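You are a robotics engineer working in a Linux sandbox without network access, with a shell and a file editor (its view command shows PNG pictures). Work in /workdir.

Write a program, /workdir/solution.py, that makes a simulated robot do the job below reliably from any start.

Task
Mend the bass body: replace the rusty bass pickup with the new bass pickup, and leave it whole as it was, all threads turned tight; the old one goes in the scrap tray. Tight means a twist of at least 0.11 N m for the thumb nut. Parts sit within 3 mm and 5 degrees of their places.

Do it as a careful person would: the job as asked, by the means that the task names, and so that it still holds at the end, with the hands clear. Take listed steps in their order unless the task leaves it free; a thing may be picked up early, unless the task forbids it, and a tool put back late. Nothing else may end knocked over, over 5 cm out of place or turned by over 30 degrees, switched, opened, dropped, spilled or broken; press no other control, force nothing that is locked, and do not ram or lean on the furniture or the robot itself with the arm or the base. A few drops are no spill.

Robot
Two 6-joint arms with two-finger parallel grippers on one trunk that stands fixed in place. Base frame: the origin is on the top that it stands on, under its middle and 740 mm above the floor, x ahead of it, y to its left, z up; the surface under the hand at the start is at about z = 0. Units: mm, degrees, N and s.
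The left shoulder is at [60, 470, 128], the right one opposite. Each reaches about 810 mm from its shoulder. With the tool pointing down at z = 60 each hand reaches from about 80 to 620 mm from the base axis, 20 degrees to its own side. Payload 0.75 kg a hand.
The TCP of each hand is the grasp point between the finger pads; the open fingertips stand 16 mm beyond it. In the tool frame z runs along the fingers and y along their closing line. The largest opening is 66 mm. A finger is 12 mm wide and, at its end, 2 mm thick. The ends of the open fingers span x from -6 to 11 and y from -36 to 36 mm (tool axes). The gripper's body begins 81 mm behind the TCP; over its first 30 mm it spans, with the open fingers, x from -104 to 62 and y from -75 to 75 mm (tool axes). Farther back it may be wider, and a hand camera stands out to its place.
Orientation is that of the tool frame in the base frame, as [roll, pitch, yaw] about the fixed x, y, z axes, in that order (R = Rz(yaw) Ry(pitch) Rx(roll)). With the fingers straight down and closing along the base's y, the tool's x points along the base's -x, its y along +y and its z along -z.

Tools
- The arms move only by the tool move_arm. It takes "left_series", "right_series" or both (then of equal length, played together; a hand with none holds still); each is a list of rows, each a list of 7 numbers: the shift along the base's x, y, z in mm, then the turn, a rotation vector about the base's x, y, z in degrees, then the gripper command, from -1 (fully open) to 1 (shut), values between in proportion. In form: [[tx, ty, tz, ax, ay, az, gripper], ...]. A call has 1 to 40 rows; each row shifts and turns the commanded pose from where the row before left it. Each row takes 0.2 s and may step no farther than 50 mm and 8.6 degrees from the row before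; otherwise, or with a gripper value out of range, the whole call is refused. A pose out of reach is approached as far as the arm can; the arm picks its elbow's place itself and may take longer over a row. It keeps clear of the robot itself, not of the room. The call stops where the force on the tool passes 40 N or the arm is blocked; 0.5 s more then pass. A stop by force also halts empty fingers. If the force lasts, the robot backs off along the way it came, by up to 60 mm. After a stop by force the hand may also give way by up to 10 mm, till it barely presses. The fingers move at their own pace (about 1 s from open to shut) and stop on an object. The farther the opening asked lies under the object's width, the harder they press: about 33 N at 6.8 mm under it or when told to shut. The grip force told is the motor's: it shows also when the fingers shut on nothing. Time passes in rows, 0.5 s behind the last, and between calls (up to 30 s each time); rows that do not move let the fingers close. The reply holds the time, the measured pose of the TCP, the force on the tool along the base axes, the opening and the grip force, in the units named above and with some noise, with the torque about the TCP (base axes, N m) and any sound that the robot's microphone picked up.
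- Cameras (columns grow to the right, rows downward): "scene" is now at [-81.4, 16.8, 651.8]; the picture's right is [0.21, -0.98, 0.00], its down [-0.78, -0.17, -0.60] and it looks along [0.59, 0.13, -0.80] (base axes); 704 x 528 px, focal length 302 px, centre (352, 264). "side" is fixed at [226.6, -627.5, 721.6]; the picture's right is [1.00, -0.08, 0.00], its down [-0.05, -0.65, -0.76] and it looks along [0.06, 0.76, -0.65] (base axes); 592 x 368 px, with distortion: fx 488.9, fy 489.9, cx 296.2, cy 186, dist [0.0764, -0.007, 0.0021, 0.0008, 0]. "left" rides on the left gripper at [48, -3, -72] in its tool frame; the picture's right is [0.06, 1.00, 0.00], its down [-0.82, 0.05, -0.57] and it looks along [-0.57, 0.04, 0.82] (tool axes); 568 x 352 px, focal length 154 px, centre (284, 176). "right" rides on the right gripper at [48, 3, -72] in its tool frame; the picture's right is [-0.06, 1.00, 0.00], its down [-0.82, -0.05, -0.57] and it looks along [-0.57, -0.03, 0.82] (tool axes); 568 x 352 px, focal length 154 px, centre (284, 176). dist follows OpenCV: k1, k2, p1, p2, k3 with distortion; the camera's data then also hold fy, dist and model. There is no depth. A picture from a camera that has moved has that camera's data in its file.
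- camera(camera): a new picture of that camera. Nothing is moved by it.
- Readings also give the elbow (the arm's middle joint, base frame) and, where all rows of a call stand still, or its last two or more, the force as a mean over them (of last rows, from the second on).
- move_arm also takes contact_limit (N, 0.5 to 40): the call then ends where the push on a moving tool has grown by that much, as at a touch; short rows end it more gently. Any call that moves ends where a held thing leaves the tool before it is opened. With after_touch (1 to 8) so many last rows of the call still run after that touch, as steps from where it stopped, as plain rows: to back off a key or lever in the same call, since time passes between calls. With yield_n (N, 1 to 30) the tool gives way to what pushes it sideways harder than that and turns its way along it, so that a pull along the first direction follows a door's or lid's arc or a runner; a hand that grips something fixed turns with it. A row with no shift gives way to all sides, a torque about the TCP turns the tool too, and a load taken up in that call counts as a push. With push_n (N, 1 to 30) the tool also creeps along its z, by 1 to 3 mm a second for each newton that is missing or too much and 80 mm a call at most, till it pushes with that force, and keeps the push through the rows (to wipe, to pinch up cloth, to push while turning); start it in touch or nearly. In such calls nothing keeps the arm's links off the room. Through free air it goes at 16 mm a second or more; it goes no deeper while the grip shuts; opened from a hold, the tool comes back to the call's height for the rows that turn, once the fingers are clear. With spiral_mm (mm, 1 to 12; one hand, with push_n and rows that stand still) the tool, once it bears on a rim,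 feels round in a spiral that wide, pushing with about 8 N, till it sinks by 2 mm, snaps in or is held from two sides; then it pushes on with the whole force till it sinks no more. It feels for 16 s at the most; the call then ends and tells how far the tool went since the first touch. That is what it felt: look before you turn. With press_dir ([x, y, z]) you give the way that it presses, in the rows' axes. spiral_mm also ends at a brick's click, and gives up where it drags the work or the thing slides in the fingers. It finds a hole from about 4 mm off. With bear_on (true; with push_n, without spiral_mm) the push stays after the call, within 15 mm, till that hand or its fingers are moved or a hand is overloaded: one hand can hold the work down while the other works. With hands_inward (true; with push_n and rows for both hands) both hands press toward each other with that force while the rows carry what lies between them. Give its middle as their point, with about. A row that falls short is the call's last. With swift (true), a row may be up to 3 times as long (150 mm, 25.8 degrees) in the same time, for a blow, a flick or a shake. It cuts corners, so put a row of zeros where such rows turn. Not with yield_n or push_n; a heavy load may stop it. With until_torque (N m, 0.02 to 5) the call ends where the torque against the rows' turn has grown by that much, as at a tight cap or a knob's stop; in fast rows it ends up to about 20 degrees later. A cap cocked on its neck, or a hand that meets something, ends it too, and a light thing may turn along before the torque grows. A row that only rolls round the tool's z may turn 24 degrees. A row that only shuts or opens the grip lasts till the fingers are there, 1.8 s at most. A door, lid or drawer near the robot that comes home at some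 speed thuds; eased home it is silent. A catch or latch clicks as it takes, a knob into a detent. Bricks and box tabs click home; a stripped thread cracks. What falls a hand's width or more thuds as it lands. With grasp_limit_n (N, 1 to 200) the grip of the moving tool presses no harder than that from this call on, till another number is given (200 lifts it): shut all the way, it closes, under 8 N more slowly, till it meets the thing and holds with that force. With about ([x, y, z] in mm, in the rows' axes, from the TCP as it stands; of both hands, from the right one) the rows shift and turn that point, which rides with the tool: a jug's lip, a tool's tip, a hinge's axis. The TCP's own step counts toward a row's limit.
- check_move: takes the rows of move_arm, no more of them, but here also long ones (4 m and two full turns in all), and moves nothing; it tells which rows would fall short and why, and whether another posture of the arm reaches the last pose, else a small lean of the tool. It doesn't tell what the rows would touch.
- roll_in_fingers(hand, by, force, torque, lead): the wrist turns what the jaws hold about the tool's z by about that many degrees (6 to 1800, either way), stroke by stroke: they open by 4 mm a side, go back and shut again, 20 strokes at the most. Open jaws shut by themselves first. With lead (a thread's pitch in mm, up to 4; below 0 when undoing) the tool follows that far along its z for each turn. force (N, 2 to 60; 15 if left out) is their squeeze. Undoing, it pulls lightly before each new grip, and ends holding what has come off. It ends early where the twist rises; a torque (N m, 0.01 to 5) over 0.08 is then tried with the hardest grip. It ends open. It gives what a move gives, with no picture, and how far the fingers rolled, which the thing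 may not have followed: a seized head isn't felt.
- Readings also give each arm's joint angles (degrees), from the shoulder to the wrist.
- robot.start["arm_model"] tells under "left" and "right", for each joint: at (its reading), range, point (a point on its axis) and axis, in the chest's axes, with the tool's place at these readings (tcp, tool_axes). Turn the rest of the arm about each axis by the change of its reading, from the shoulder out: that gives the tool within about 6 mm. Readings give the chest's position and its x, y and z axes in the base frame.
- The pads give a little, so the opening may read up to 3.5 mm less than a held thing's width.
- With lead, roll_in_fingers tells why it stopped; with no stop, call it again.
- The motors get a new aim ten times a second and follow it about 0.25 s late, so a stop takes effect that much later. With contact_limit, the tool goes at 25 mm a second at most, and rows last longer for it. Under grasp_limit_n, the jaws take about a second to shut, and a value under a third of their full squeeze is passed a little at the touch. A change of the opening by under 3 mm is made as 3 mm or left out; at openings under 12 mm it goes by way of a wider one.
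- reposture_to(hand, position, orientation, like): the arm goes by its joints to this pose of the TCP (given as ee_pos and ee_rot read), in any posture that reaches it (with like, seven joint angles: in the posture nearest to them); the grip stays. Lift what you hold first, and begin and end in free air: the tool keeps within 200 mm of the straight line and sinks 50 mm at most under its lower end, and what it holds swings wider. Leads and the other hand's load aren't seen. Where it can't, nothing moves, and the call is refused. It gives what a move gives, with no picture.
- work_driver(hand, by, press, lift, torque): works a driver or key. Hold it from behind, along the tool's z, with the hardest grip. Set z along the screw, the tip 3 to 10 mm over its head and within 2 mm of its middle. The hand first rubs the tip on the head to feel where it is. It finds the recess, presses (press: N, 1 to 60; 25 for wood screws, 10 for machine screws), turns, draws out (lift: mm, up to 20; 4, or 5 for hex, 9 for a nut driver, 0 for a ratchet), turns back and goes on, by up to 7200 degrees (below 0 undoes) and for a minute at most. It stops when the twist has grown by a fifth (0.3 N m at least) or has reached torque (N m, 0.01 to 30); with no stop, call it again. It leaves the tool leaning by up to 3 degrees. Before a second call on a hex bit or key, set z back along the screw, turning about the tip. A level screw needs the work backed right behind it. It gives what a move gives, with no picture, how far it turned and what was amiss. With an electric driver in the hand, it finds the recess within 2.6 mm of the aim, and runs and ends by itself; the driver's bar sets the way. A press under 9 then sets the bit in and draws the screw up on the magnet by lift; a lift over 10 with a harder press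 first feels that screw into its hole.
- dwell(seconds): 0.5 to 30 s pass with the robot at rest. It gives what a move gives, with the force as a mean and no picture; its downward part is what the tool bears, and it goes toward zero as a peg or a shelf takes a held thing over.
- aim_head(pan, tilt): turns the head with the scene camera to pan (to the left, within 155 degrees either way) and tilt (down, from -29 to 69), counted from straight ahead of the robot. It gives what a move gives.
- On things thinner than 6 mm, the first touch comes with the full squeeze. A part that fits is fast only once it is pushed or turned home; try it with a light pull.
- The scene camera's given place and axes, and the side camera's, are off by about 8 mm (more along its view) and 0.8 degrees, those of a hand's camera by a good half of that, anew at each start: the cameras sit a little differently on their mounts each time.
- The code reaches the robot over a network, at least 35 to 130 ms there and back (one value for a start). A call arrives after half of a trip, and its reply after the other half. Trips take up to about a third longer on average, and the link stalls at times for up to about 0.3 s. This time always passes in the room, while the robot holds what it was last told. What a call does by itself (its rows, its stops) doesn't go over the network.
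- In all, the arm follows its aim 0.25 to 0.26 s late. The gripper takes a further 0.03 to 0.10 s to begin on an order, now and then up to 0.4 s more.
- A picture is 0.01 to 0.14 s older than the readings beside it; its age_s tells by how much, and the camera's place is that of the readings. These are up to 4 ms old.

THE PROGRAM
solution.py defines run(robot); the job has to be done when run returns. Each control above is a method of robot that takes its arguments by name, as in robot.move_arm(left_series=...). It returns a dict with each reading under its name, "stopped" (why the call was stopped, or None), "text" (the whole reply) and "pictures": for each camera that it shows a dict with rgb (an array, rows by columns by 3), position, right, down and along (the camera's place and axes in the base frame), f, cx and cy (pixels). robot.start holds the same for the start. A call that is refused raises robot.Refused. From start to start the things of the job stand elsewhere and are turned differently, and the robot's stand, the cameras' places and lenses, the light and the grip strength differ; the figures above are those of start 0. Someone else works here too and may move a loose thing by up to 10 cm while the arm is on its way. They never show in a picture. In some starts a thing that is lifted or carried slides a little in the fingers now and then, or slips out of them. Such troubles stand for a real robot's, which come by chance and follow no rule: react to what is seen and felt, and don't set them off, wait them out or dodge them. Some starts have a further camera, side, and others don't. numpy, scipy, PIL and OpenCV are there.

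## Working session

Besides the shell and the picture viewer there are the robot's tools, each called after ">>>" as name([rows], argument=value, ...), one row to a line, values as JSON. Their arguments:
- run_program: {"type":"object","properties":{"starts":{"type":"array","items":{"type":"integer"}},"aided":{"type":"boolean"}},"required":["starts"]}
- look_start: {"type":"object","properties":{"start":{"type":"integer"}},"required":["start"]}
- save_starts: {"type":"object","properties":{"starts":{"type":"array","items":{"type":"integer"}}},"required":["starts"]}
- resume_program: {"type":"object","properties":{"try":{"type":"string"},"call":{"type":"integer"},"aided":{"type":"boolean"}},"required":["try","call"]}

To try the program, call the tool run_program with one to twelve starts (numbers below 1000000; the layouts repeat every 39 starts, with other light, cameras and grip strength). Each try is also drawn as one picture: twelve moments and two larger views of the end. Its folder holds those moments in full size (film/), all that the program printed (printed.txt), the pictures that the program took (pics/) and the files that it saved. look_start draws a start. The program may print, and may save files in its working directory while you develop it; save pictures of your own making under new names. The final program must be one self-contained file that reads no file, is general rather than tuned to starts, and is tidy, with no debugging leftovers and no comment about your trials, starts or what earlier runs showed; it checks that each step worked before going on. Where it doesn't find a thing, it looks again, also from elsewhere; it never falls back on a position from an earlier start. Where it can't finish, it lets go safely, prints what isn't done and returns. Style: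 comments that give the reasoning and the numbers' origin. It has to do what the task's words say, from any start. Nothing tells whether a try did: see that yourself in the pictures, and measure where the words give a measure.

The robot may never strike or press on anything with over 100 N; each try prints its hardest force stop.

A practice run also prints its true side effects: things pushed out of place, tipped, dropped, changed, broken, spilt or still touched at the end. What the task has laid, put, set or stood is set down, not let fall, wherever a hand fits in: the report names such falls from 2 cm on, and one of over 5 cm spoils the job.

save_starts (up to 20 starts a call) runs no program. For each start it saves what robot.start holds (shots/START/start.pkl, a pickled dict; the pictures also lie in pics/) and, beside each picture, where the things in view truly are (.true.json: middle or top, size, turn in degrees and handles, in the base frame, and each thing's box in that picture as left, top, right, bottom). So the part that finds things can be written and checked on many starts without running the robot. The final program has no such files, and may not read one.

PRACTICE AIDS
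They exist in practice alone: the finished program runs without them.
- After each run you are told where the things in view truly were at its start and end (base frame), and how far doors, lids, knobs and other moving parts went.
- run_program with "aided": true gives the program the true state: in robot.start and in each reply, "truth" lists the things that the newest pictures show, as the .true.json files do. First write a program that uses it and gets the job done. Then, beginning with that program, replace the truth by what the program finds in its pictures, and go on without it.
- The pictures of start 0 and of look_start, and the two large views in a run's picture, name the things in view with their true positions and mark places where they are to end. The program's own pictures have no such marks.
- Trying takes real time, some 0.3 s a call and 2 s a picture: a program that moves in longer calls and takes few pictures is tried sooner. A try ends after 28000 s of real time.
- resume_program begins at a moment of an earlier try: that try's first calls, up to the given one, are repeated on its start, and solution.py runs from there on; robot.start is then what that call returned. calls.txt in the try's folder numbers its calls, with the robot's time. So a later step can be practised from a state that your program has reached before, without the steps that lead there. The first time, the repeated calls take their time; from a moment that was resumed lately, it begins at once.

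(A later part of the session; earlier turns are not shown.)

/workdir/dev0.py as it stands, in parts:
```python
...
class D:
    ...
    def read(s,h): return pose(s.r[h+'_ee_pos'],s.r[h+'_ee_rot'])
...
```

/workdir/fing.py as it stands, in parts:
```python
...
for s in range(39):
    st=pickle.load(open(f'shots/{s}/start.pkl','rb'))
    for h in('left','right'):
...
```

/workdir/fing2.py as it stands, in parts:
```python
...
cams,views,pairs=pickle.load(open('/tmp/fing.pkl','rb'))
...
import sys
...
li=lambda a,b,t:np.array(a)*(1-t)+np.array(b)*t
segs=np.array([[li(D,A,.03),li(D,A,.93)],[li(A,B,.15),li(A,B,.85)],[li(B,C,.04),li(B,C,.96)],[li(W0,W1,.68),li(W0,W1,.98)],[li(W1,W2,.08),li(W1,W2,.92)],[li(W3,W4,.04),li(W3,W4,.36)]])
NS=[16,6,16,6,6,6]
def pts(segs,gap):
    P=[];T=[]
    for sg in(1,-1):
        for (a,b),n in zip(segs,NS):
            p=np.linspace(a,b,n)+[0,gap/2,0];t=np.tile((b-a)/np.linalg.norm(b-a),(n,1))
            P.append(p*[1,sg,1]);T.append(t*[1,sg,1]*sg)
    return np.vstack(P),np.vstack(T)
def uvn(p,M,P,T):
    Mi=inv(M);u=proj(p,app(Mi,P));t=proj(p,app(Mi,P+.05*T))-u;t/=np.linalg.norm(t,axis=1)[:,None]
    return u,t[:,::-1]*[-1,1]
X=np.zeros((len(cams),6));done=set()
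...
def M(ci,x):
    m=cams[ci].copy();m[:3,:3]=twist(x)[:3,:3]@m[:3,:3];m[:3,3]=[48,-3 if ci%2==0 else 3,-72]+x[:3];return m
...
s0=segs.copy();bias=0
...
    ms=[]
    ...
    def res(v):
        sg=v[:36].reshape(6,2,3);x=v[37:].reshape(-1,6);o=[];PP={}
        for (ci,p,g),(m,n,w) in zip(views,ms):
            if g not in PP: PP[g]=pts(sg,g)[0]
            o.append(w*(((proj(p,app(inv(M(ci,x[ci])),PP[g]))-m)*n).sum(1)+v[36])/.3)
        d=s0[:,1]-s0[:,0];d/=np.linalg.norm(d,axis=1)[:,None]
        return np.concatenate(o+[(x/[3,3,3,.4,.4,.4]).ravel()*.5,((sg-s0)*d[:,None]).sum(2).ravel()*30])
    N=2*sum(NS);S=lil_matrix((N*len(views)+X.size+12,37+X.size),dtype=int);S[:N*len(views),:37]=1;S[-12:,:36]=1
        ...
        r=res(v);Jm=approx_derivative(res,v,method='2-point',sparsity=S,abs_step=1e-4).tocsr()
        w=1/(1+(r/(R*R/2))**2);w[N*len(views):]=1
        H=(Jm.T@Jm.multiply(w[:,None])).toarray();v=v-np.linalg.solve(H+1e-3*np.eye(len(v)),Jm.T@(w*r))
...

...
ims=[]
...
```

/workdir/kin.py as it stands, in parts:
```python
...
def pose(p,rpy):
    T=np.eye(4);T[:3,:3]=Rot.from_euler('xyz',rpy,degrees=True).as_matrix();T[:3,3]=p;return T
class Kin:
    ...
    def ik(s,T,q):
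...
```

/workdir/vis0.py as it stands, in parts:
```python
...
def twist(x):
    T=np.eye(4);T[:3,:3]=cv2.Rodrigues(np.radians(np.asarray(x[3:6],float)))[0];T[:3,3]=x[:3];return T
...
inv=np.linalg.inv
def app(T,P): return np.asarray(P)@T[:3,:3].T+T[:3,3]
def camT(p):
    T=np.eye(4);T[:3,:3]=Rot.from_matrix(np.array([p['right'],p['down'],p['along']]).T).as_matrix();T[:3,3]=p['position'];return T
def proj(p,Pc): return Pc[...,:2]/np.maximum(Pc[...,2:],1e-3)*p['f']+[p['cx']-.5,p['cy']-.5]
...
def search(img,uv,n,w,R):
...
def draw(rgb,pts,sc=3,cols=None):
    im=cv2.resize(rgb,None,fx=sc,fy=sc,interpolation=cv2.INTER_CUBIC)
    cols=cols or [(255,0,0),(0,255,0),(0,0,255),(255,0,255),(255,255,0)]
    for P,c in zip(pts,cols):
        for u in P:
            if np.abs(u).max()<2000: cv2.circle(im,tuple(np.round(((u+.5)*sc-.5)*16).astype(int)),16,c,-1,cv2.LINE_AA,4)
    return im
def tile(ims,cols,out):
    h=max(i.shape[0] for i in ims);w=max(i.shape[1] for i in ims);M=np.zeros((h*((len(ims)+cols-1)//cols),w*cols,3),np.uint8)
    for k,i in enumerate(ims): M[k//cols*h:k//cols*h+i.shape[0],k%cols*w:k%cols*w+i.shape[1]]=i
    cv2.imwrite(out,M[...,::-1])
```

View /workdir/v/a.png

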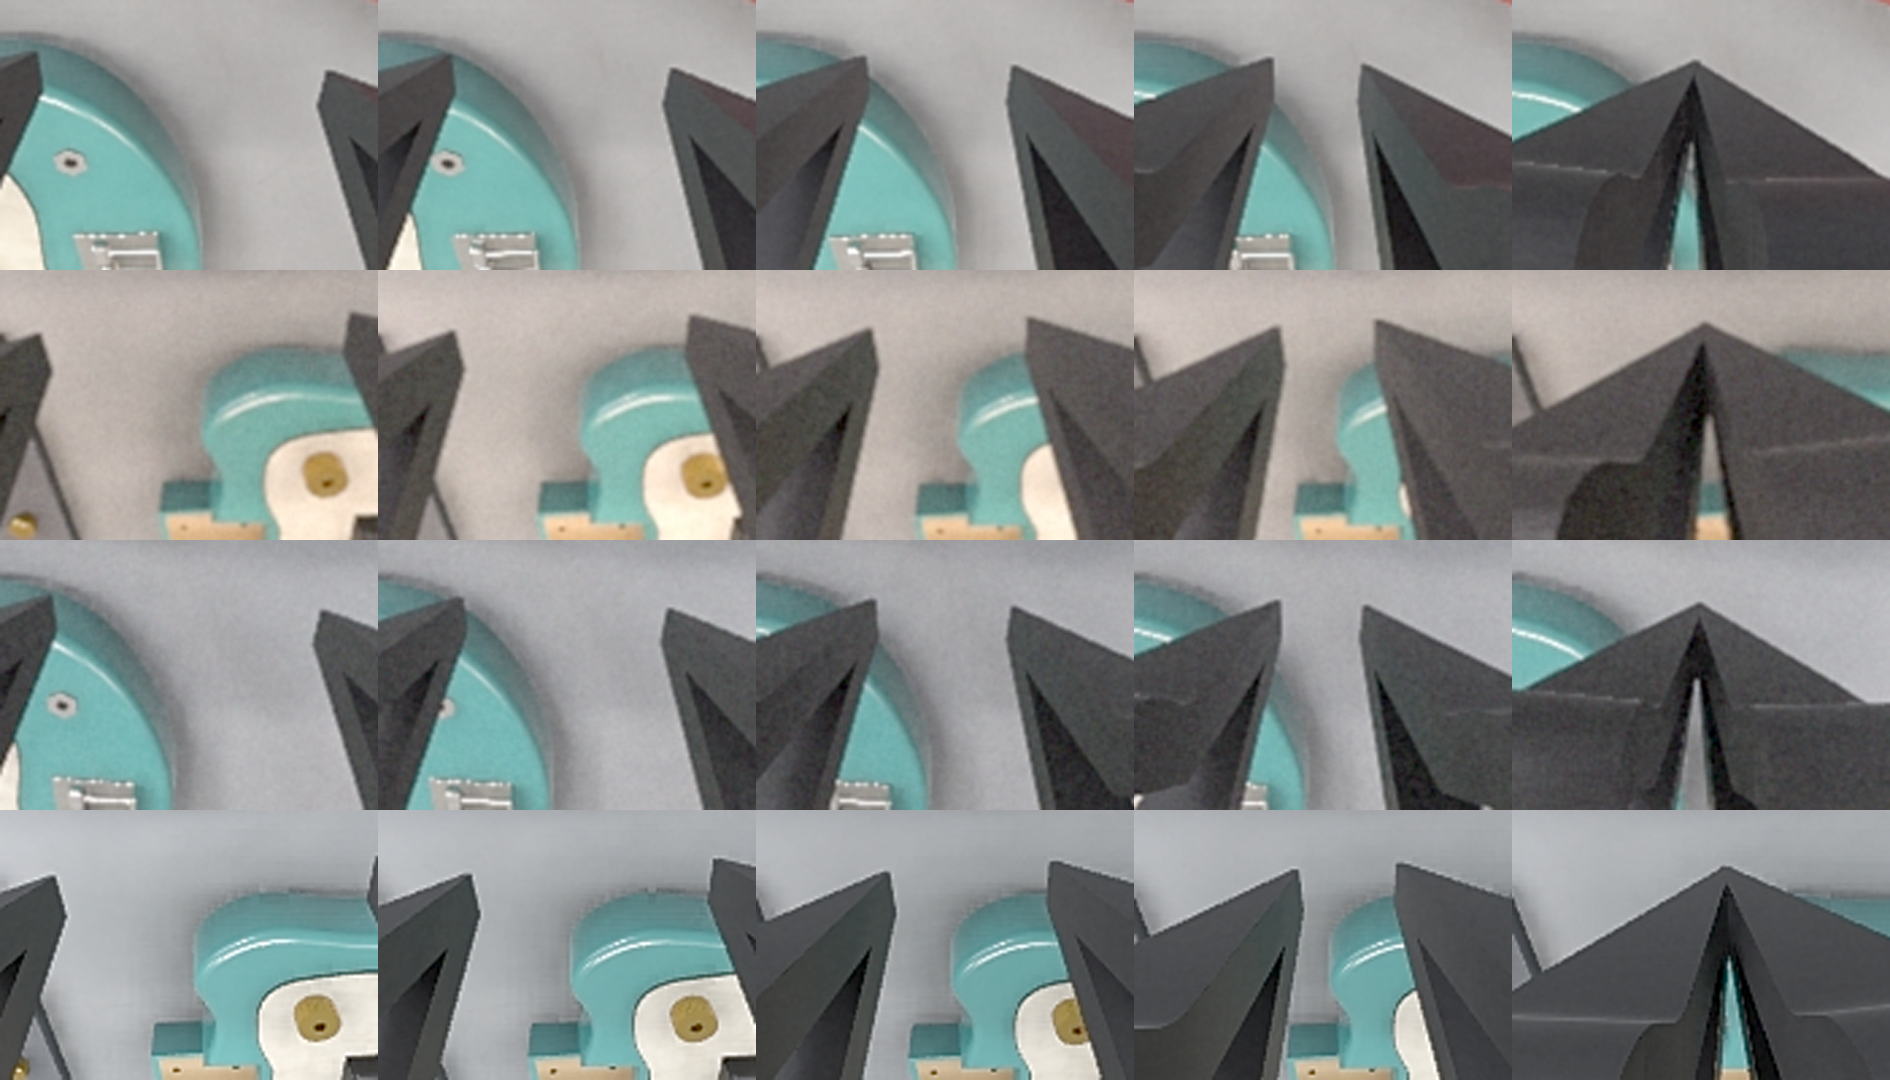

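```bash
cd /workdir && python3 - <<'E'
s=open('fing2.py').read()
a=s.index('A=[7.36');b=s.index('li=lambda')
s=s[:a]+'''p0=views[0][1];M0=twist([0,3.85,0,0,0,0])@cams[0]
def tri(a,b,y):
    o=least_squares(lambda X:np.r_[proj(p0,app(inv(M0),[X[0],-33-y,X[1]]))-a,proj(p0,app(inv(M0),[X[0],33+y,X[1]]))-b],[0,0]);return [o.x[0],y,o.x[1]]
import sys
A,B,C,D,W1,W2,W3,W4,W0=[tri(a,b,y) for (a,b),y in zip(pairs,[0.1,0.1,6.6,float(sys.argv[1]),5.5,6.5,6.6,6.6,2])]
print(np.array([A,B,C,D,W1,W2,W3,W4,W0]))
'''+s[b:]
s=s.replace("ravel()*.1])","ravel()*30])").replace("for R in(5,3,2):","for R in(8,5,3,2,2,2):").replace("w=1/(1+(r/(R))**2)","w=1/(1+(r/(R*R/2))**2)")
s+='''
r=res(v)[:N*len(views)].reshape(len(views),2,-1)*.3
G=np.array([g for _,_,g in views])
for g in sorted(set(G.round())):
    rr=r[G.round()==g];print(g,[round(float(np.median(x)),2) for x in np.split(rr,np.cumsum(NS)[:-1],2)],[round(float(np.median(np.abs(x))),2) for x in np.split(rr,np.cumsum(NS)[:-1],2)])
ims=[]
for k in(1,4,7,10):
    ci,p,g=views[k];ims.append(draw(p['rgb'],[uvn(p,M(ci,X[ci]),*pts(segs,g))[0]],1.6)[170:])
tile(ims,2,'v/a.png')
'''
open('fing2.py','w').write(s)
E
python3 fing2.py 14
```

```text
[[  7.25   0.1   17.14]
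 [ -2.31   0.1   16.6 ]
 [-25.72   6.6  -52.03]
 [ 22.55  14.   -39.35]
 [ 10.43   5.5  -42.37]
 [ 19.03   6.5  -51.59]
 [ 17.74   6.6  -54.75]
 [-16.67   6.6  -54.54]
 [  1.34   2.    -1.25]]
8 0.14173007357779338 -0.11247944290863042
5 0.15633908653412548 -0.3424138544369622
3 0.14073747648097915 -0.4406794451012738
2 0.12037802807745973 -0.3341402722305318
2 0.1267749696005665 -0.29013326579855836
2 0.12449686418523628 -0.2935632182772639
[[ 19.63  24.4  -35.66   9.64   2.82  13.97]
 [  5.9   -0.14  15.58  -0.79  -0.22  15.19]
 [ -1.38   0.07  13.19 -23.88   6.33 -49.59]
 [  7.96   5.14 -29.05  10.52   6.16 -41.42]
 [ 10.8    6.18 -43.33  18.04   7.14 -51.04]
 [ 16.35   7.55 -56.     5.34   7.45 -56.02]]
[ 0.41  0.26 -0.08  0.02  0.    0.04] [3.75 2.85 5.02 0.28 0.29 0.26] [ 9.64  7.09 10.94  0.86  0.95  0.7 ]
[[ 1.28  3.92 -0.79  0.02  0.34 -0.33]
 [-1.82  0.68  4.16 -0.16 -0.36  0.36]
 [ 4.95  2.47 -7.04 -0.47  0.14  0.23]
 [-2.94 -3.33  7.73  0.16 -0.03  0.24]
 [ 0.76  0.5   5.73 -0.09 -0.41 -0.09]
 [-0.14 -1.41 -0.13 -0.12 -0.38  0.23]]
[ 0.76  0.08 -0.85  0.03 -0.03 -0.04] [0.07 0.44 0.69 0.01 0.03 0.13]
20.0 [0.02, 0.01, 0.11, 0.0, 0.0, 0.0] [0.12, 0.08, 0.2, 0.0, 0.04, 0.0]
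33.0 [0.05, -0.02, 0.02, 0.0, -0.01, -0.09] [0.13, 0.08, 0.17, 0.0, 0.12, 0.1]
50.0 [-0.01, -0.06, 0.02, -0.03, -0.06, 0.0] [0.13, 0.12, 0.17, 0.12, 0.17, 0.1]
66.0 [0.0, -0.01, 0.0, -0.01, -0.0, 0.0] [0.1, 0.11, 0.16, 0.14, 0.15, 0.11]
```

View /workdir/v/a.png

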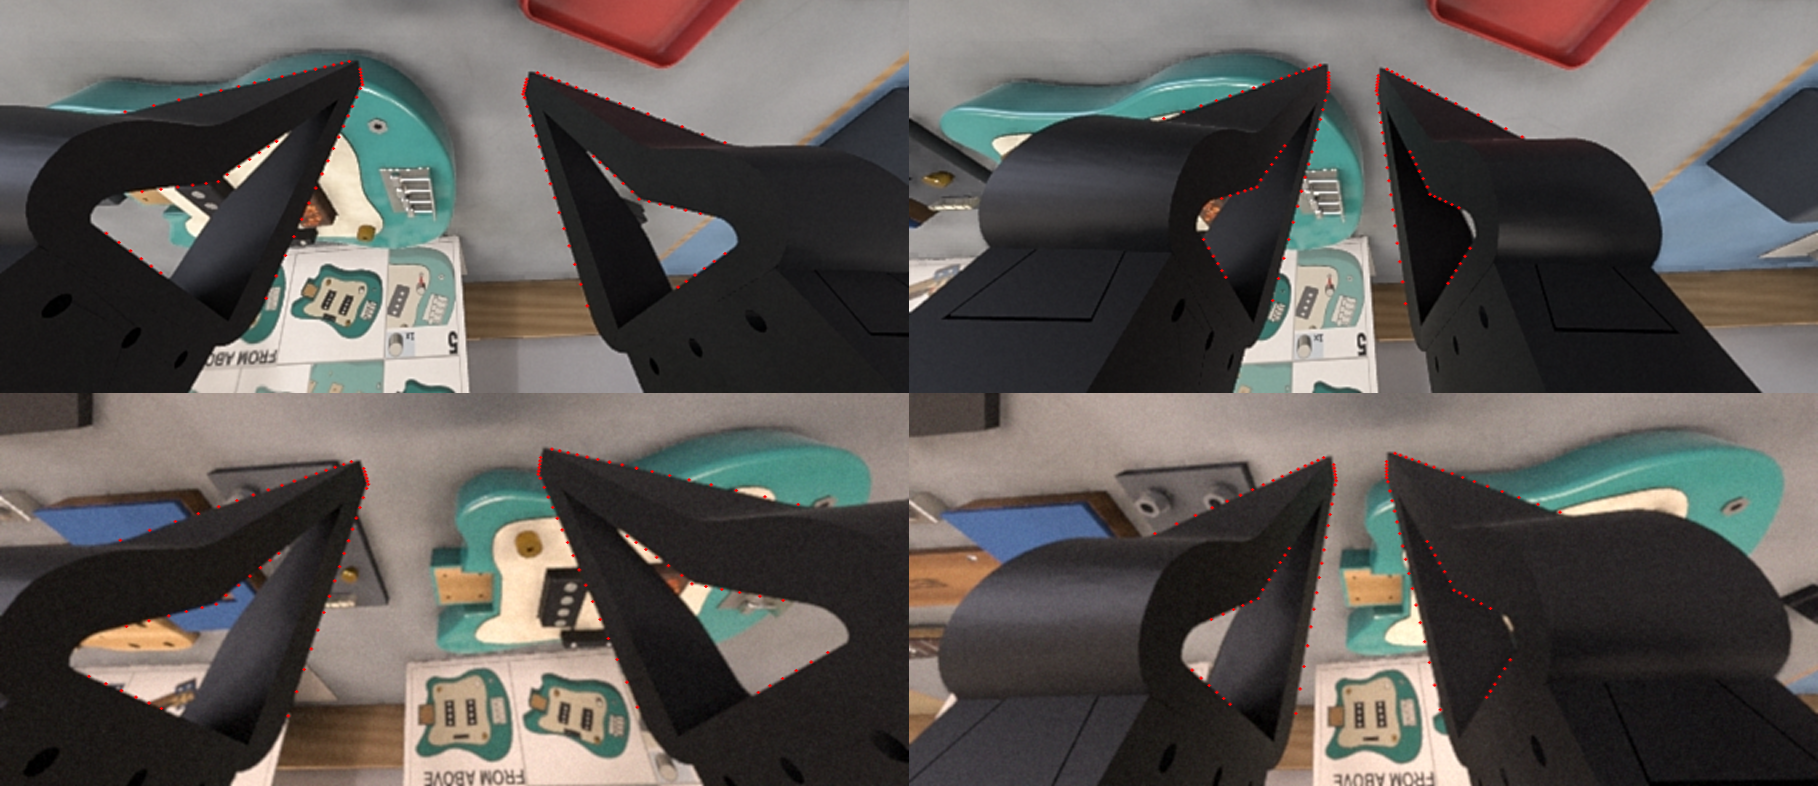

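```bash
cd /workdir && cp /tmp/fing2.pkl .
cat > ba.py <<'E'
from vis0 import *
import pickle,itertools
from scipy.interpolate import CubicSpline
from scipy.optimize import least_squares,minimize
np.set_printoptions(precision=2,suppress=True,linewidth=200)
segs,MM=pickle.load(open('fing2.pkl','rb'));MM=[twist([0,0,.4,0,0,0])@m for m in MM]
BODY=twist([335,-30,0,0,0,0]);ZG=42.5
st=pickle.load(open('shots/0/start.pkl','rb'));p=st['pictures']['side']
hand=np.array([(113,630),(128,600),(190,579),(260,582),(330,585),(400,572),(460,566),(505,585),(521,630),(523,700),(545,770),(575,840),(586,895),(575,932),(540,940),(490,915),(450,894),(380,897),(310,903),(260,922),(205,922),(170,895),(160,830),(155,755),(135,700)])/4+[240,70]-.5
K=np.array([[p['f'],0,p['cx']-.5],[0,p['fy'],p['cy']-.5],[0,0,1]])
r=np.c_[cv2.undistortPoints(hand[:,None],K,np.array(p['dist']))[:,0],np.ones(len(hand))];T=camT(p);r=r@T[:3,:3].T
P=(T[:3,3]+r*((ZG-T[2,3])/r[:,2:]))[:,:2]
def spline(P):
    Q=np.vstack([P,P[:1]]);return CubicSpline(np.arange(len(Q))/len(P),Q,bc_type='periodic')
def even(P,n):
    Q=spline(P)(np.linspace(0,1,2001));s=np.r_[0,np.cumsum(np.linalg.norm(np.diff(Q,axis=0),axis=1))]
    t=np.arange(n)/n*s[-1];return np.c_[np.interp(t,s,Q[:,0]),np.interp(t,s,Q[:,1])]
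P=even(P,56);print(np.ptp(P,axis=0));P=(P-(P.max(0)+P.min(0))/2)/np.ptp(P,axis=0)*[197,224]+[-9,-10]
if cv2.contourArea(P.astype(np.float32),True)<0:P=P[::-1]
def fmask(p,M,gap):
    m=np.zeros((352,568),np.uint8)
    for sg in(1,-1):
        Q=np.array([[7.5,0,16.5],[-2.4,0,16],[-25,6.6,-52],[-25,8,-70],[30,30,-70],[26,30,-44],[19.6,24.4,-35.3]])
        u=proj(p,app(inv(M),(Q+[0,gap/2,0])*[1,sg,1]));cv2.fillPoly(m,[u.round().astype(np.int32)],1)
    return cv2.dilate(m,np.ones((7,7)))
V=[]
for s in range(3):
    for hi,h in enumerate(('left','right')):
        L=[e for e in pickle.load(open(f'runs/004_start{s}/log.pkl','rb'))['log'] if e['h']==h]
        for k,e in enumerate(L[5:19]):
            M=MM[2*s+hi];Tr=pose(e['r'][h+'_ee_pos'],e['r'][h+'_ee_rot'])
            V.append(dict(s=s,h=h,k=k,p=e['pic'],M=M,Tr=Tr,r=e['r'],C=e['C'][h],mask=fmask(e['pic'],M,66),img=e['pic']['rgb'].astype(np.float32)))
tt=np.arange(224)/224
def samples(P):
    S=spline(P);q=S(tt);t=S(tt,1);t/=np.linalg.norm(t,axis=1)[:,None]
    return np.c_[q,np.full(len(q),ZG)],np.c_[t,0*tt]
def uvn(p,T,P,Tn):
    u=proj(p,app(T,P));t=proj(p,app(T,P+.05*Tn))-u;t/=np.linalg.norm(t,axis=1)[:,None]+1e-12
    return u,t[:,::-1]*[-1,1]
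def at(G,q): return G[np.clip(q[:,1].round(),0,351).astype(int),np.clip(q[:,0].round(),0,567).astype(int)]
def seen(v,u): return (u>3).all(1)&(u<[564,348]).all(1)&(at(v['mask'],u)==0)
cb=lambda v,x:inv(v['Tr']@twist(x)@v['M'])@BODY
if __name__=='__main__':
  Q,Tn=samples(P)
  for v in V:
    im=v['img'];teal=np.clip((im[...,1]-im[...,0])/(im[...,1]+10)*4,0,1);x=np.zeros(6)
    for bl,o in((8,10),(4,6),(2,3)):
        G=cv2.GaussianBlur(teal*(1-v['mask']),(0,0),bl)/(cv2.GaussianBlur(1.-v['mask'],(0,0),bl)+1e-3);G=G.astype(np.float32)
        def cost(x):
            u,n=uvn(v['p'],cb(v,x),Q,Tn);ok=seen(v,u)
            from scipy.ndimage import map_coordinates as mc
            return -((mc(G,(u+o*n)[:,::-1].T,order=1,mode='nearest')-mc(G,(u-o*n)[:,::-1].T,order=1,mode='nearest'))*ok0).sum()+.2*((x/[6,6,6,3,3,3])**2).sum()
        ok0=seen(v,uvn(v['p'],cb(v,x),Q,Tn)[0])
        x=minimize(cost,x,method='BFGS',options=dict(eps=.05,maxiter=30)).x
    v['x']=x
  for R in(5,3,2,2,2,2):
    Q,Tn=samples(P);t=spline(P)(np.arange(len(P))/len(P),1);Nn=t[:,::-1]*[1,-1]/np.linalg.norm(t,axis=1)[:,None]
    Bs=np.array([spline(np.eye(len(P))[:,k:k+1])(tt)[:,0] for k in range(len(P))]).T
    n=len(P);H=np.zeros((n+6*len(V),)*2);g=np.zeros(len(H));rs=[]
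    for i,v in enumerate(V):
        T=cb(v,v['x']);u,nn=uvn(v['p'],T,Q,Tn);ok=seen(v,u)
        off,sg=search(v['img'],np.clip(u,-50,700),nn,np.tile([-1.,0,0],(len(u),1)),R);ok&=sg>25
        f=lambda T,Q:(proj(v['p'],app(T,Q))*nn).sum(1)
        f0=f(T,Q);Jc=np.array([(f(cb(v,v['x']+1e-3*e),Q)-f0)/1e-3 for e in np.eye(6)]).T
        d=np.array([(f(T,Q+1e-3*e)-f0)/1e-3 for e in np.eye(3)[:2]]).T
        Jm=np.c_[Bs*(d@Nn.T),Jc][ok];r=off[ok];w=1/(1+(r/(R*.2))**2)/.3**2
        ix=np.r_[:n,n+6*i:n+6*i+6];H[np.ix_(ix,ix)]+=Jm.T@(Jm*w[:,None]);g[ix]+=Jm.T@(w*r);v['q']=(ok.sum(),np.median(np.abs(r)) if ok.any() else 9)
    H+=np.diag(np.r_[np.full(n,1.),np.full(6*len(V),.05)]);d=np.linalg.solve(H,g)
    P=P+Nn*d[:n,None]
    for i,v in enumerate(V): v['x']=v['x']+d[n+6*i:n+6*i+6]
    print(R,np.median([v['q'][1] for v in V]),np.abs(d[:n]).max())
  for v in V[:28]: print(v['s'],v['h'],v['k'],v['x'],v['q'][0],round(v['q'][1],2))
  print([(v['s'],v['h'],v['k']) for v in V if v['q'][1]>.25])
  pickle.dump((P,[(v['x'],v['q']) for v in V]),open('ba.pkl','wb'))
E
time python3 ba.py
```

```text
[199.26 227.35]
5 0.7323840051633101 3.046723283335205
3 0.09911682464083221 0.846885510863943
2 0.0751156020935236 0.3910274708184394
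2 0.07165500152632918 0.31570161426444165
2 0.06817157495889387 0.21336754660521176
2 0.06780756805797872 0.14988317098632675
0 left 0 [-4.14  0.2  12.13 -3.54 -2.15  1.13] 171 0.07
0 left 1 [-5.34 -1.05  3.55 -3.31 -3.35  3.11] 157 0.08
0 left 2 [-6.12 -2.85 -0.46 -1.97 -3.69  4.85] 154 0.07
0 left 3 [-6.93 -2.61 -0.64 -1.55 -3.53  5.61] 134 0.05
0 left 4 [-5.19  2.64  0.55 -4.15  0.25  5.11] 156 0.06
0 left 5 [-2.5   4.17  1.49 -3.4   2.57  4.79] 175 0.07
0 left 6 [ 2.01  3.84  1.58 -0.21  4.49  4.35] 169 0.05
0 left 7 [3.52 1.36 1.26 2.64 3.91 3.74] 125 0.08
0 left 8 [-2.77  4.4  -1.9  -3.78  2.27  2.75] 163 0.08
0 left 9 [-6.   -2.8  -0.61 -1.95 -3.68  4.82] 155 0.08
0 left 10 [-2.33 -4.87  0.14  2.94 -3.47  4.42] 100 0.07
0 left 11 [ 1.76 -4.8  -0.58  4.02 -2.35  3.91] 101 0.08
0 left 12 [-7.44  3.67 -0.18 -3.5  -1.63  5.75] 177 0.05
0 left 13 [-0.82  5.5   1.84 -2.23  3.49  5.28] 194 0.06
0 right 0 [-3.54 -8.2  -1.57  1.    1.87  0.2 ] 158 0.06
0 right 1 [-3.07 -6.67 -3.92  0.62  1.66  0.2 ] 152 0.09
0 right 2 [-3.65 -5.38 -0.45  1.1   1.72  0.94] 141 0.09
0 right 3 [-3.43 -5.58 -0.56  1.15  1.62  1.18] 143 0.07
0 right 4 [ 2.47 -5.18 -0.88 -1.03  1.62  0.97] 151 0.06
0 right 5 [ 4.66 -2.19 -0.91 -1.67  0.79  0.85] 108 0.07
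0 right 6 [ 4.51  3.11 -0.97 -1.66 -0.85  0.75] 131 0.05
0 right 7 [ 1.49  5.61 -0.9  -0.77 -1.65  0.63] 106 0.06
0 right 8 [ 6.37 -0.51  1.02 -1.94  0.25  0.21] 149 0.07
0 right 9 [-2.37 -6.09 -0.1   0.62  2.    0.95] 147 0.1
0 right 10 [-7.03 -2.32 -0.22  1.87  0.7   0.77] 144 0.08
0 right 11 [-7.38  1.33 -0.67  2.16 -0.23  0.67] 128 0.07
0 right 12 [ 2.48 -4.91 -0.52 -0.66  1.81  1.24] 133 0.06
0 right 13 [ 3.73  0.58 -0.75 -1.73 -0.44  1.11] 172 0.08
[]
real	0m20.256s
user	0m19.337s
sys	0m0.794s
```

```bash
cd /workdir && cat > ba2.py <<'E'
from ba import *
from kin import *
P,xs=pickle.load(open('ba.pkl','rb'))
for v,(x,q) in zip(V,xs): v['x']=x;v['T']=cb(v,x)
def ortho(V,z,box,sc,maxang=50,maxd=260):
    x0,x1,y0,y1=box
    Y,X=np.meshgrid(np.arange(y1,y0,-1/sc),np.arange(x1,x0,-1/sc));G=np.stack([X,Y,0*X+z],-1);acc=0;W=0
    for v in V:
        Pc=app(v['T'],G);u=proj(v['p'],Pc).astype(np.float32);c=inv(v['T'])[:3,3];d=np.linalg.norm(G-c,axis=2)
        ok=(cv2.remap(v['mask'],u[...,0],u[...,1],0,borderValue=1)==0)&((c[2]-z)/d>np.cos(np.radians(maxang)))&(d<maxd)
        w=ok*((c[2]-z)/d)**4/Pc[...,2]**2
        acc=acc+cv2.remap(v['img'],u[...,0],u[...,1],cv2.INTER_CUBIC)*w[...,None];W=W+w
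    im=np.clip(acc/(W[...,None]+1e-12),0,255).astype(np.uint8)
    for x in range(x0//20*20,x1,20):
        cv2.putText(im,str(x),(0,int((x1-x)*sc)),0,.45,(255,255,0),1)
        for y in range(y0//20*20,y1,20):
            cv2.circle(im,(int((y1-y)*sc),int((x1-x)*sc)),1,(255,0,255),-1);cv2.putText(im,str(y),(int((y1-y)*sc),12),0,.45,(255,255,0),1)
    return im
if __name__=='__main__':
  Q=spline(P)(np.linspace(0,1,2000));print(Q.min(0),Q.max(0))
  cv2.imwrite('v/a.png',ortho(V,41,(-145,145,-185,195),4)[...,::-1])
  for s in range(3):
    st=pickle.load(open(f'shots/{s}/start.pkl','rb'))
    for h in('left','right'):
        k=Kin(st,h);W=[v for v in V if v['s']==s and v['h']==h]
        for v in W: v['qm']=k.ik(v['Tr'],np.array(v['r'][h+'_joint angles'])[J]);v['Tt']=v['Tr']@twist(v['x']);v['dq']=k.ik(v['Tt'],v['qm'])-v['qm']
        D=np.array([v['dq'] for v in W]);print(s,h,D.mean(0),D.std(0))
        if s==0 and h=='left':
            for v in W: print('  ',v['qm'].round(),v['dq'])
E
python3 ba2.py
```

```text
[199.26 227.35]
[-106.66 -122.47] [ 90.04 101.28]
0 left [ 1.34  1.1  -1.47 -4.35  0.77 -2.77] [0.16 0.4  1.04 0.13 0.5  0.28]
   [ 55.  54.  16.  18. 121.  63.] [ 1.32  0.51  1.3  -4.23  0.04 -2.52]
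   [ 54.  42.  51.  16. 101.  55.] [ 1.4   1.68 -2.72 -4.38  1.37 -2.39]
   [66. 26. 74. -5. 80. 67.] [ 1.19  1.21 -1.82 -4.24  0.98 -3.03]
   [69. 16. 94. -5. 70. 71.] [ 1.05  0.92 -1.3  -4.08  0.72 -3.21]
   [64. 22. 77. -0. 76.  4.] [ 1.39  1.34 -2.01 -4.35  1.18 -2.74]
   [ 60.  26.  71.   3.  79. -31.] [ 1.47  1.26 -1.85 -4.39  0.96 -2.55]
   [ 59.  29.  66.   6.  86. -81.] [ 1.5   1.12 -1.69 -4.46  0.84 -2.51]
   [  60.   31.   61.    4.   92. -119.] [ 1.59  0.94 -1.38 -4.59  0.66 -2.36]
   [ 63.  42.  45.  -6. 107. -28.] [ 1.32  1.86 -3.16 -4.36  1.6  -3.01]
   [66. 26. 74. -5. 80. 67.] [ 1.2   1.18 -1.78 -4.21  0.98 -3.02]
   [ 66.  28.  67.  -5.  88. 126.] [ 1.26  0.22 -0.04 -4.45 -0.47 -3.  ]
   [ 62.  33.  59.  -3.  93. 152.] [ 1.41  1.05 -1.57 -4.53  0.76 -2.82]
   [ 69.   0. 108.  -2.  68.  31.] [ 1.07  0.93 -1.11 -4.22  0.53 -3.12]
   [ 40.  12.  92.   5.  74. -51.] [ 1.59  1.21 -1.48 -4.35  0.59 -2.48]
0 right [-1.02  1.12 -2.17  1.18  2.64 -0.02] [0.11 1.19 2.31 0.25 1.14 0.47]
1 left [-0.29 -0.4   0.42  0.43 -0.38  1.63] [0.13 1.04 2.14 0.25 0.99 0.47]
1 right [-0.05  1.03 -2.05  0.1   0.84  0.93] [0.12 2.81 5.64 0.43 2.81 0.65]
2 left [ 0.56  1.56 -2.37 -2.07  1.4  -6.39] [0.14 2.53 5.11 0.59 2.49 0.95]
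2 right [-0.57  0.58 -1.2  -0.02  2.24 -3.84] [0.18 2.25 4.51 0.42 2.21 0.81]
```

View /workdir/v/a.png

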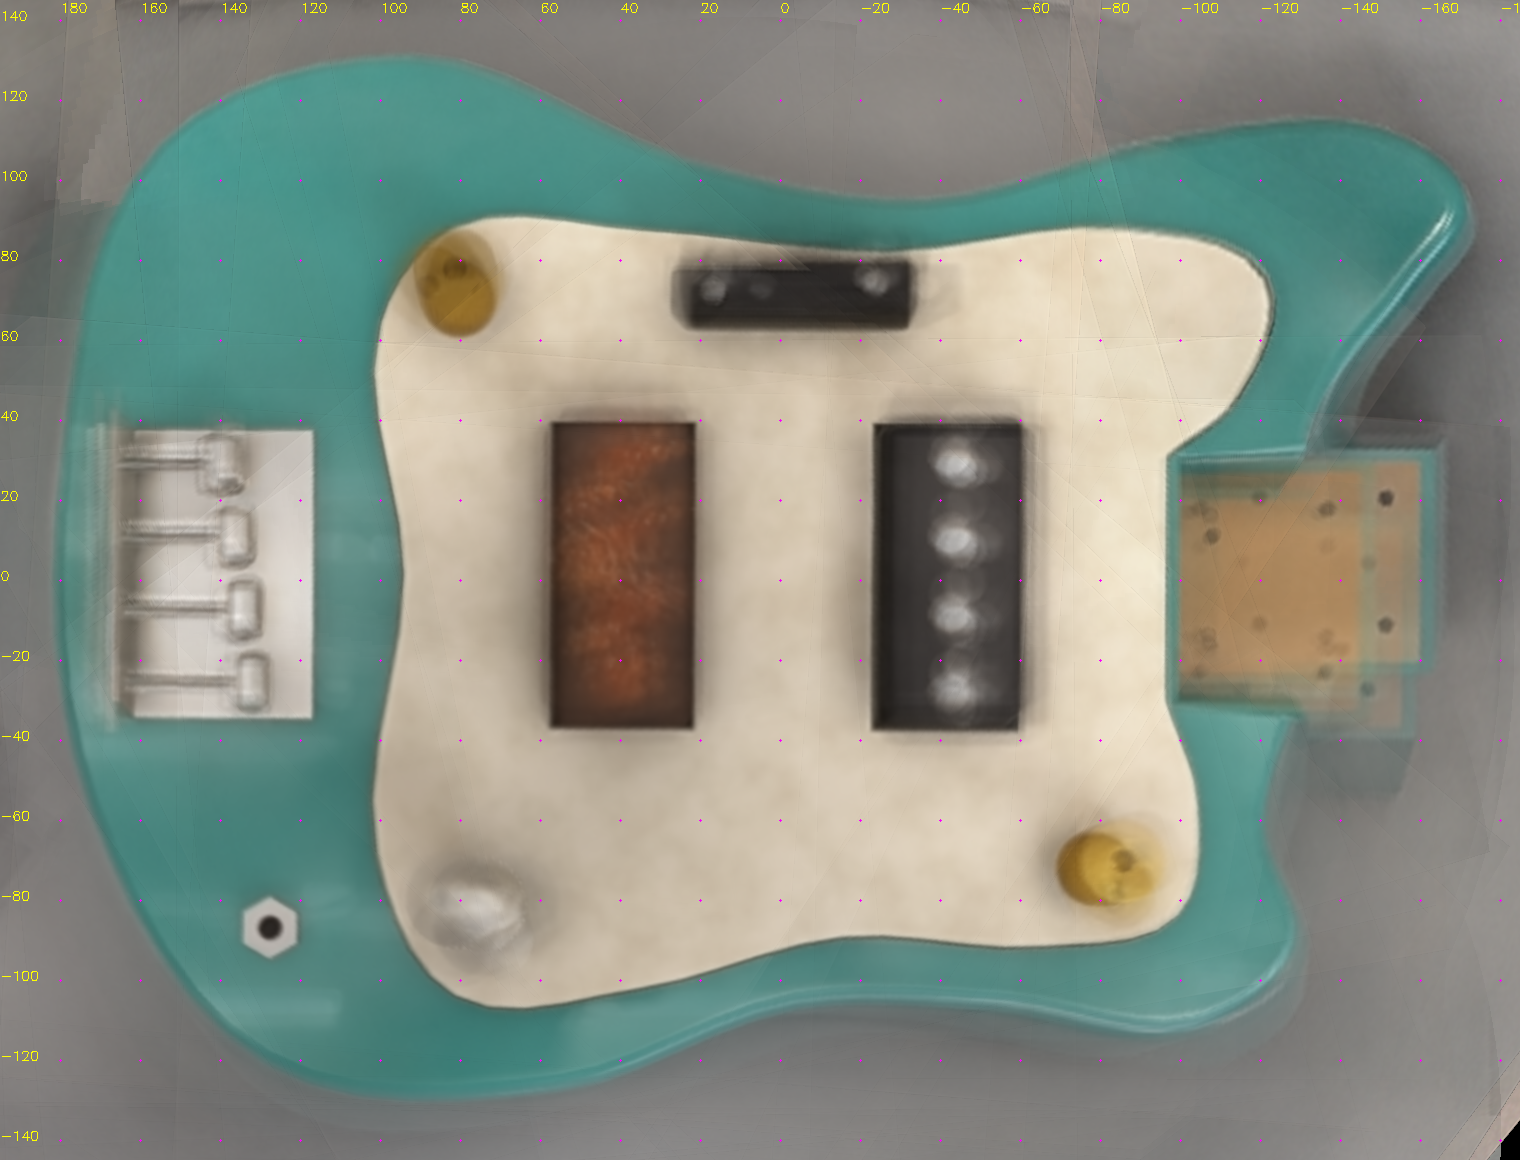

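```bash
mkdir -p /workdir/src && cd /workdir
cat > src/10_geom.py <<'E'
import itertools

import cv2
import numpy as np
from scipy.interpolate import CubicSpline
from scipy.spatial.transform import Rotation as Rot

inv, norm = np.linalg.inv, np.linalg.norm


class Trouble(Exception):
    """A step could not be done; the message says which."""


# --------------------------------------------------------------------------
# Poses: 4 x 4 matrices, in mm and degrees
# --------------------------------------------------------------------------

def twist(x):
    """The pose that shifts by x[:3] and turns by the rotation vector x[3:]."""
    T = np.eye(4)
    T[:3, :3] = cv2.Rodrigues(np.radians(np.asarray(x[3:6], float)))[0]
    T[:3, 3] = x[:3]
    return T


def at(x=0.0, y=0.0, z=0.0, yaw=0.0):
    return twist([x, y, z, 0, 0, yaw])


def apart(A, B):
    """The shift and turn, in base axes, that take pose B to pose A."""
    turn = Rot.from_matrix(A[:3, :3] @ B[:3, :3].T).as_rotvec(degrees=True)
    return np.r_[A[:3, 3] - B[:3, 3], turn]


def nudged(T, x):
    """Pose T shifted, and turned about its own origin, in base axes."""
    N = twist([0, 0, 0, *x[3:]]) @ T
    N[:3, 3] = T[:3, 3] + x[:3]
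    return N


def carry(T, points):
    return np.asarray(points, float) @ T[:3, :3].T + T[:3, 3]


def yaw_of(T):
    return np.degrees(np.arctan2(T[1, 0], T[0, 0]))


def lean_of(T):
    return np.degrees(np.arccos(min(1.0, abs(T[2, 2]))))


def wrap(angle, period=360.0):
    return (angle + period / 2) % period - period / 2


def unit(v):
    return v / (norm(v, axis=-1, keepdims=True) + 1e-12)


DOWN = np.diag([-1.0, 1.0, -1.0, 1.0])   # fingers down, closing along y, camera toward -x


# --------------------------------------------------------------------------
# Shapes whose outlines are looked for in the pictures
# --------------------------------------------------------------------------

def rect(x, y, dx, dy):
    return np.array([[-1, -1], [1, -1], [1, 1], [-1, 1]]) * [dx / 2, dy / 2] + [x, y]


def ring(x, y, r, n=24, first=0.0):
    a = np.radians(first) + np.arange(n) * 2 * np.pi / n
    return np.c_[x + r * np.cos(a), y + r * np.sin(a)]


def curve(points, n):
    """A smooth closed curve through the points, as n corners."""
    p = np.reshape(points, (-1, 2))
    p = np.vstack([p, p[:1]])
    return CubicSpline(np.linspace(0, 1, len(p)), p, bc_type="periodic")(np.arange(n) / n)


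class Prism:
    """An anticlockwise polygon drawn up from z0 to z1 and grown by `rounded` all round.

    `step` is the mix of red, green and blue that rises across its outline going outward
    (zeros: any change). Without `foot`, the lower edge is hidden or too dim to be used.
    """

    def __init__(self, corners, z0, z1, step, rounded=0.0, foot=True, hides=True, spacing=3.0):
        self.corners = np.asarray(corners, float)
        self.z0, self.z1, self.step = z0, z1, step
        self.rounded, self.foot, self.hides, self.spacing = rounded, foot, hides, spacing
        self.sides = np.roll(self.corners, -1, 0) - self.corners
        count = np.maximum(1, np.round(norm(self.sides, axis=1) / spacing)).astype(int)
        self.side_of = np.repeat(np.arange(len(count)), count)
        share = np.concatenate([(np.arange(n) + 0.5) / n for n in count])
        self.marks = self.corners[self.side_of] + share[:, None] * self.sides[self.side_of]
        # The distance from the polygon, in cells of half a millimetre.
        self.origin = self.corners.min(0) - 20
        cells = np.round((self.corners - self.origin) * 2).astype(np.int32)
        plan = np.ones(cells.max(0)[::-1] + 40, np.uint8)
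        cv2.fillPoly(plan, [cells], 0)
        self.plan = cv2.distanceTransform(plan, cv2.DIST_L2, 5) / 2

    def outline(self, eye):
        """Points and tangents of the outline as seen from `eye`, which is above the prism."""
        to_eye = eye[:2] - self.corners
        facing = self.sides[:, 1] * to_eye[:, 0] - self.sides[:, 0] * to_eye[:, 1] > 0
        low = facing[self.side_of]
        keep = ~low | self.foot
        points = [np.c_[self.marks, np.where(low, self.z0, self.z1)][keep]]
        tangents = [np.c_[unit(self.sides)[self.side_of], np.zeros(len(low))][keep]]
        n = int((self.z1 - self.z0) / self.spacing)
        for i in np.flatnonzero(facing != np.roll(facing, 1)) if n else ():
            z = self.z0 + (np.arange(n) + 0.5) / n * (self.z1 - self.z0)
            points.append(np.c_[np.tile(self.corners[i], (n, 1)), z])
            tangents.append(np.tile([0, 0, -1.0 if facing[i] else 1.0], (n, 1)))
        points, tangents = np.vstack(points), np.vstack(tangents)
        return points + self.rounded * unit(np.cross(tangents, eye - points)), tangents

    def covers(self, eye, points, margin=1.5):
        """Which points lie behind this prism, or nearly so, as seen from `eye`."""
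        hidden = np.zeros(len(points), bool)
        way = eye - points
        for z in np.linspace(self.z0, self.z1 + self.rounded, 2 + int((self.z1 - self.z0) / 3)):
            t = (z - points[:, 2]) / np.maximum(way[:, 2], 1e-3)
            hit = points[:, :2] + t[:, None] * way[:, :2]
            near = pick(self.plan, (hit - self.origin) * 2) < self.rounded + margin
            hidden |= near & (z > points[:, 2] + 0.5) & (t < 1)
        return hidden


def pick(image, uv):
    """The image's values at the pixels nearest to uv."""
    col = np.clip(np.round(uv[..., 0]), 0, image.shape[1] - 1).astype(int)
    row = np.clip(np.round(uv[..., 1]), 0, image.shape[0] - 1).astype(int)
    return image[row, col]

E
cat > ba3.py <<'E'
from ba2 import *
exec(open('src/10_geom.py').read().replace('def at(','def at_('))
DARK=[1/3]*3;LIGHT=[-1/3]*3
def fitshape(name,mk,th,V,occ=(),Rs=(5,3,2,2),maxd=260,minst=15,keep=None,quiet=False):
    th=np.array(th,float)
    for R in Rs:
        S=mk(th);SS=[mk(th+1e-3*e) for e in np.eye(len(th))];Js=[];rs=[]
        for v in V:
            eye=inv(v['T'])[:3,3];Q,Tn=S.outline(eye)
            if not len(Q): continue
            u,n=uvn(v['p'],v['T'],Q,Tn);ok=seen(v,u)&(norm(Q-eye,axis=1)<maxd)
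            if keep: ok&=keep(Q)
            for o in occ: ok&=~o.covers(eye,Q)
            if ok.sum()<3: continue
            off,st=search(v['img'],u[ok],n[ok],np.tile(S.step,(ok.sum(),1)).astype(float),R)
            try: Jm=np.array([((proj(v['p'],app(v['T'],s.outline(eye)[0]))-u)*n).sum(1)[ok]/1e-3 for s in SS]).T
            except ValueError: continue
            g=(st>minst)&(np.abs(Jm).max(1)<20);Js.append(Jm[g]);rs.append(off[g])
        Jm=np.vstack(Js);r=np.concatenate(rs);d=np.zeros(len(th))
        for it in range(8):
            w=1/(1+((r-Jm@d)/(.2*R))**2);d=np.linalg.solve(Jm.T@(Jm*w[:,None])+.3*np.eye(len(th)),Jm.T@(w*r))
        th=th+d
    print(name,'' if quiet else th,len(r),round(np.median(np.abs(r-Jm@d)),2));return th
if __name__=='__main__':
  F={}
  for nm,c in(('A',(68,81)),('B',(-72,-77))):
    F['nut'+nm]=fitshape('nut'+nm,lambda t:Prism(ring(*t[:3]),t[3],t[4],[0,0,1]),[*c,9.5,42.5,53.5],V)
    F['hole'+nm]=fitshape('hole'+nm,lambda t:Prism(ring(*t[:3],12),t[3],t[3],[.5,.5,0]),[*F['nut'+nm][:2],2.5,53.5],V,Rs=(3,2,2))
  F['knob']=fitshape('knob',lambda t:Prism(ring(*t[:3]),t[3],t[4],[0,0,0]),[-82,73,10.5,43,60],V,minst=8)
  for y in(40,-40):
    F[y]=fitshape('pick',lambda t:Prism(rect(*t[:4]),47,t[4],DARK,foot=False,spacing=3.1),[1,y,74,34,54],V,keep=lambda Q:Q[:,2]>0)
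  for x in(-28.5,-9.5,9.5,28.5): fitshape('pole',lambda t:Prism(ring(*t[:3],12),t[3],t[3],LIGHT),[x*.95+.7,-40,4,55],V,Rs=(3,2,2))
  fitshape('rest',lambda t:Prism(rect(*t[:4]),t[4],t[5],DARK,spacing=3.1),[69,-4,11,56,42.5,57],V)
  for y in(14,-22): fitshape('screw',lambda t:Prism(ring(*t[:3],12),t[3],t[3],LIGHT),[69,y,3,57.5],V,Rs=(4,3,2,2))
  fitshape('jack',lambda t:Prism(ring(*t[:3],12),t[3],t[3],DARK),[-87,127.5,3,41.5],V,Rs=(3,2,2))
  fitshape('jackhex',lambda t:Prism(ring(*t[:3],6,t[5]),t[3],t[4],[-1,0,0]),[-87,127.5,8,40,41.5,0],V,Rs=(3,2,2))
  fitshape('bridge',lambda t:Prism(np.array([[t[0],t[2]],[t[1],t[2]],[t[1],166],[t[0],166]]),t[3],t[4],[-1,0,0],spacing=3.1),[-34.5,37.5,116.7,40,41.5],V,keep=lambda Q:Q[:,1]<158,Rs=(3,2,2))
  for x in(-15,17):
    for y in(-112,-148): fitshape('neckscrew',lambda t:Prism(ring(*t[:3],12),t[3],t[3],DARK),[x,y,2,24],V,Rs=(6,4,3,2,2))
E
python3 ba3.py
```

```text
[199.26 227.35]
nutA [69.53 80.11  9.53 42.76 52.89] 1505 0.12
holeA [69.61 80.14  2.43 53.38] 600 0.15
nutB [-71.94 -77.73   9.63  42.86  53.13] 1525 0.14
holeB [-71.95 -77.72   2.5   53.52] 566 0.21
knob [-81.07  72.96  10.52  42.98  60.95] 2259 0.24
pick [ 1.04 39.46 74.01 33.71 52.63] 2772 0.2
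pick [  0.56 -40.61  73.66  34.27  52.65] 2432 0.26
pole [-26.61 -40.83   4.86  54.89] 723 0.18
pole [ -8.55 -40.91   4.85  54.92] 613 0.18
pole [  9.55 -41.05   4.85  54.89] 628 0.17
pole [ 27.69 -41.2    4.88  54.85] 647 0.18
rest [67.09 -4.23 10.98 54.83 43.45 56.41] 2575 0.15
screw [67.46 13.81  2.85 56.76] 608 0.24
screw [ 67.26 -22.44   2.77  56.73] 554 0.24
jack [-86.76 127.2    2.9   41.97] 724 0.16
jackhex [-86.78 127.17   7.74  42.27  42.07  -0.47] 1072 0.14
bridge [-34.45  37.46 116.74  41.44  42.16] 2599 0.17
neckscrew [ -16.89 -114.28    1.91   28.04] 420 0.11
neckscrew [ -17.13 -148.47    1.91   28.2 ] 216 0.12
neckscrew [  17.29 -114.44    2.01   28.14] 283 0.14
neckscrew [  17.08 -148.66    1.94   28.16] 156 0.1
```

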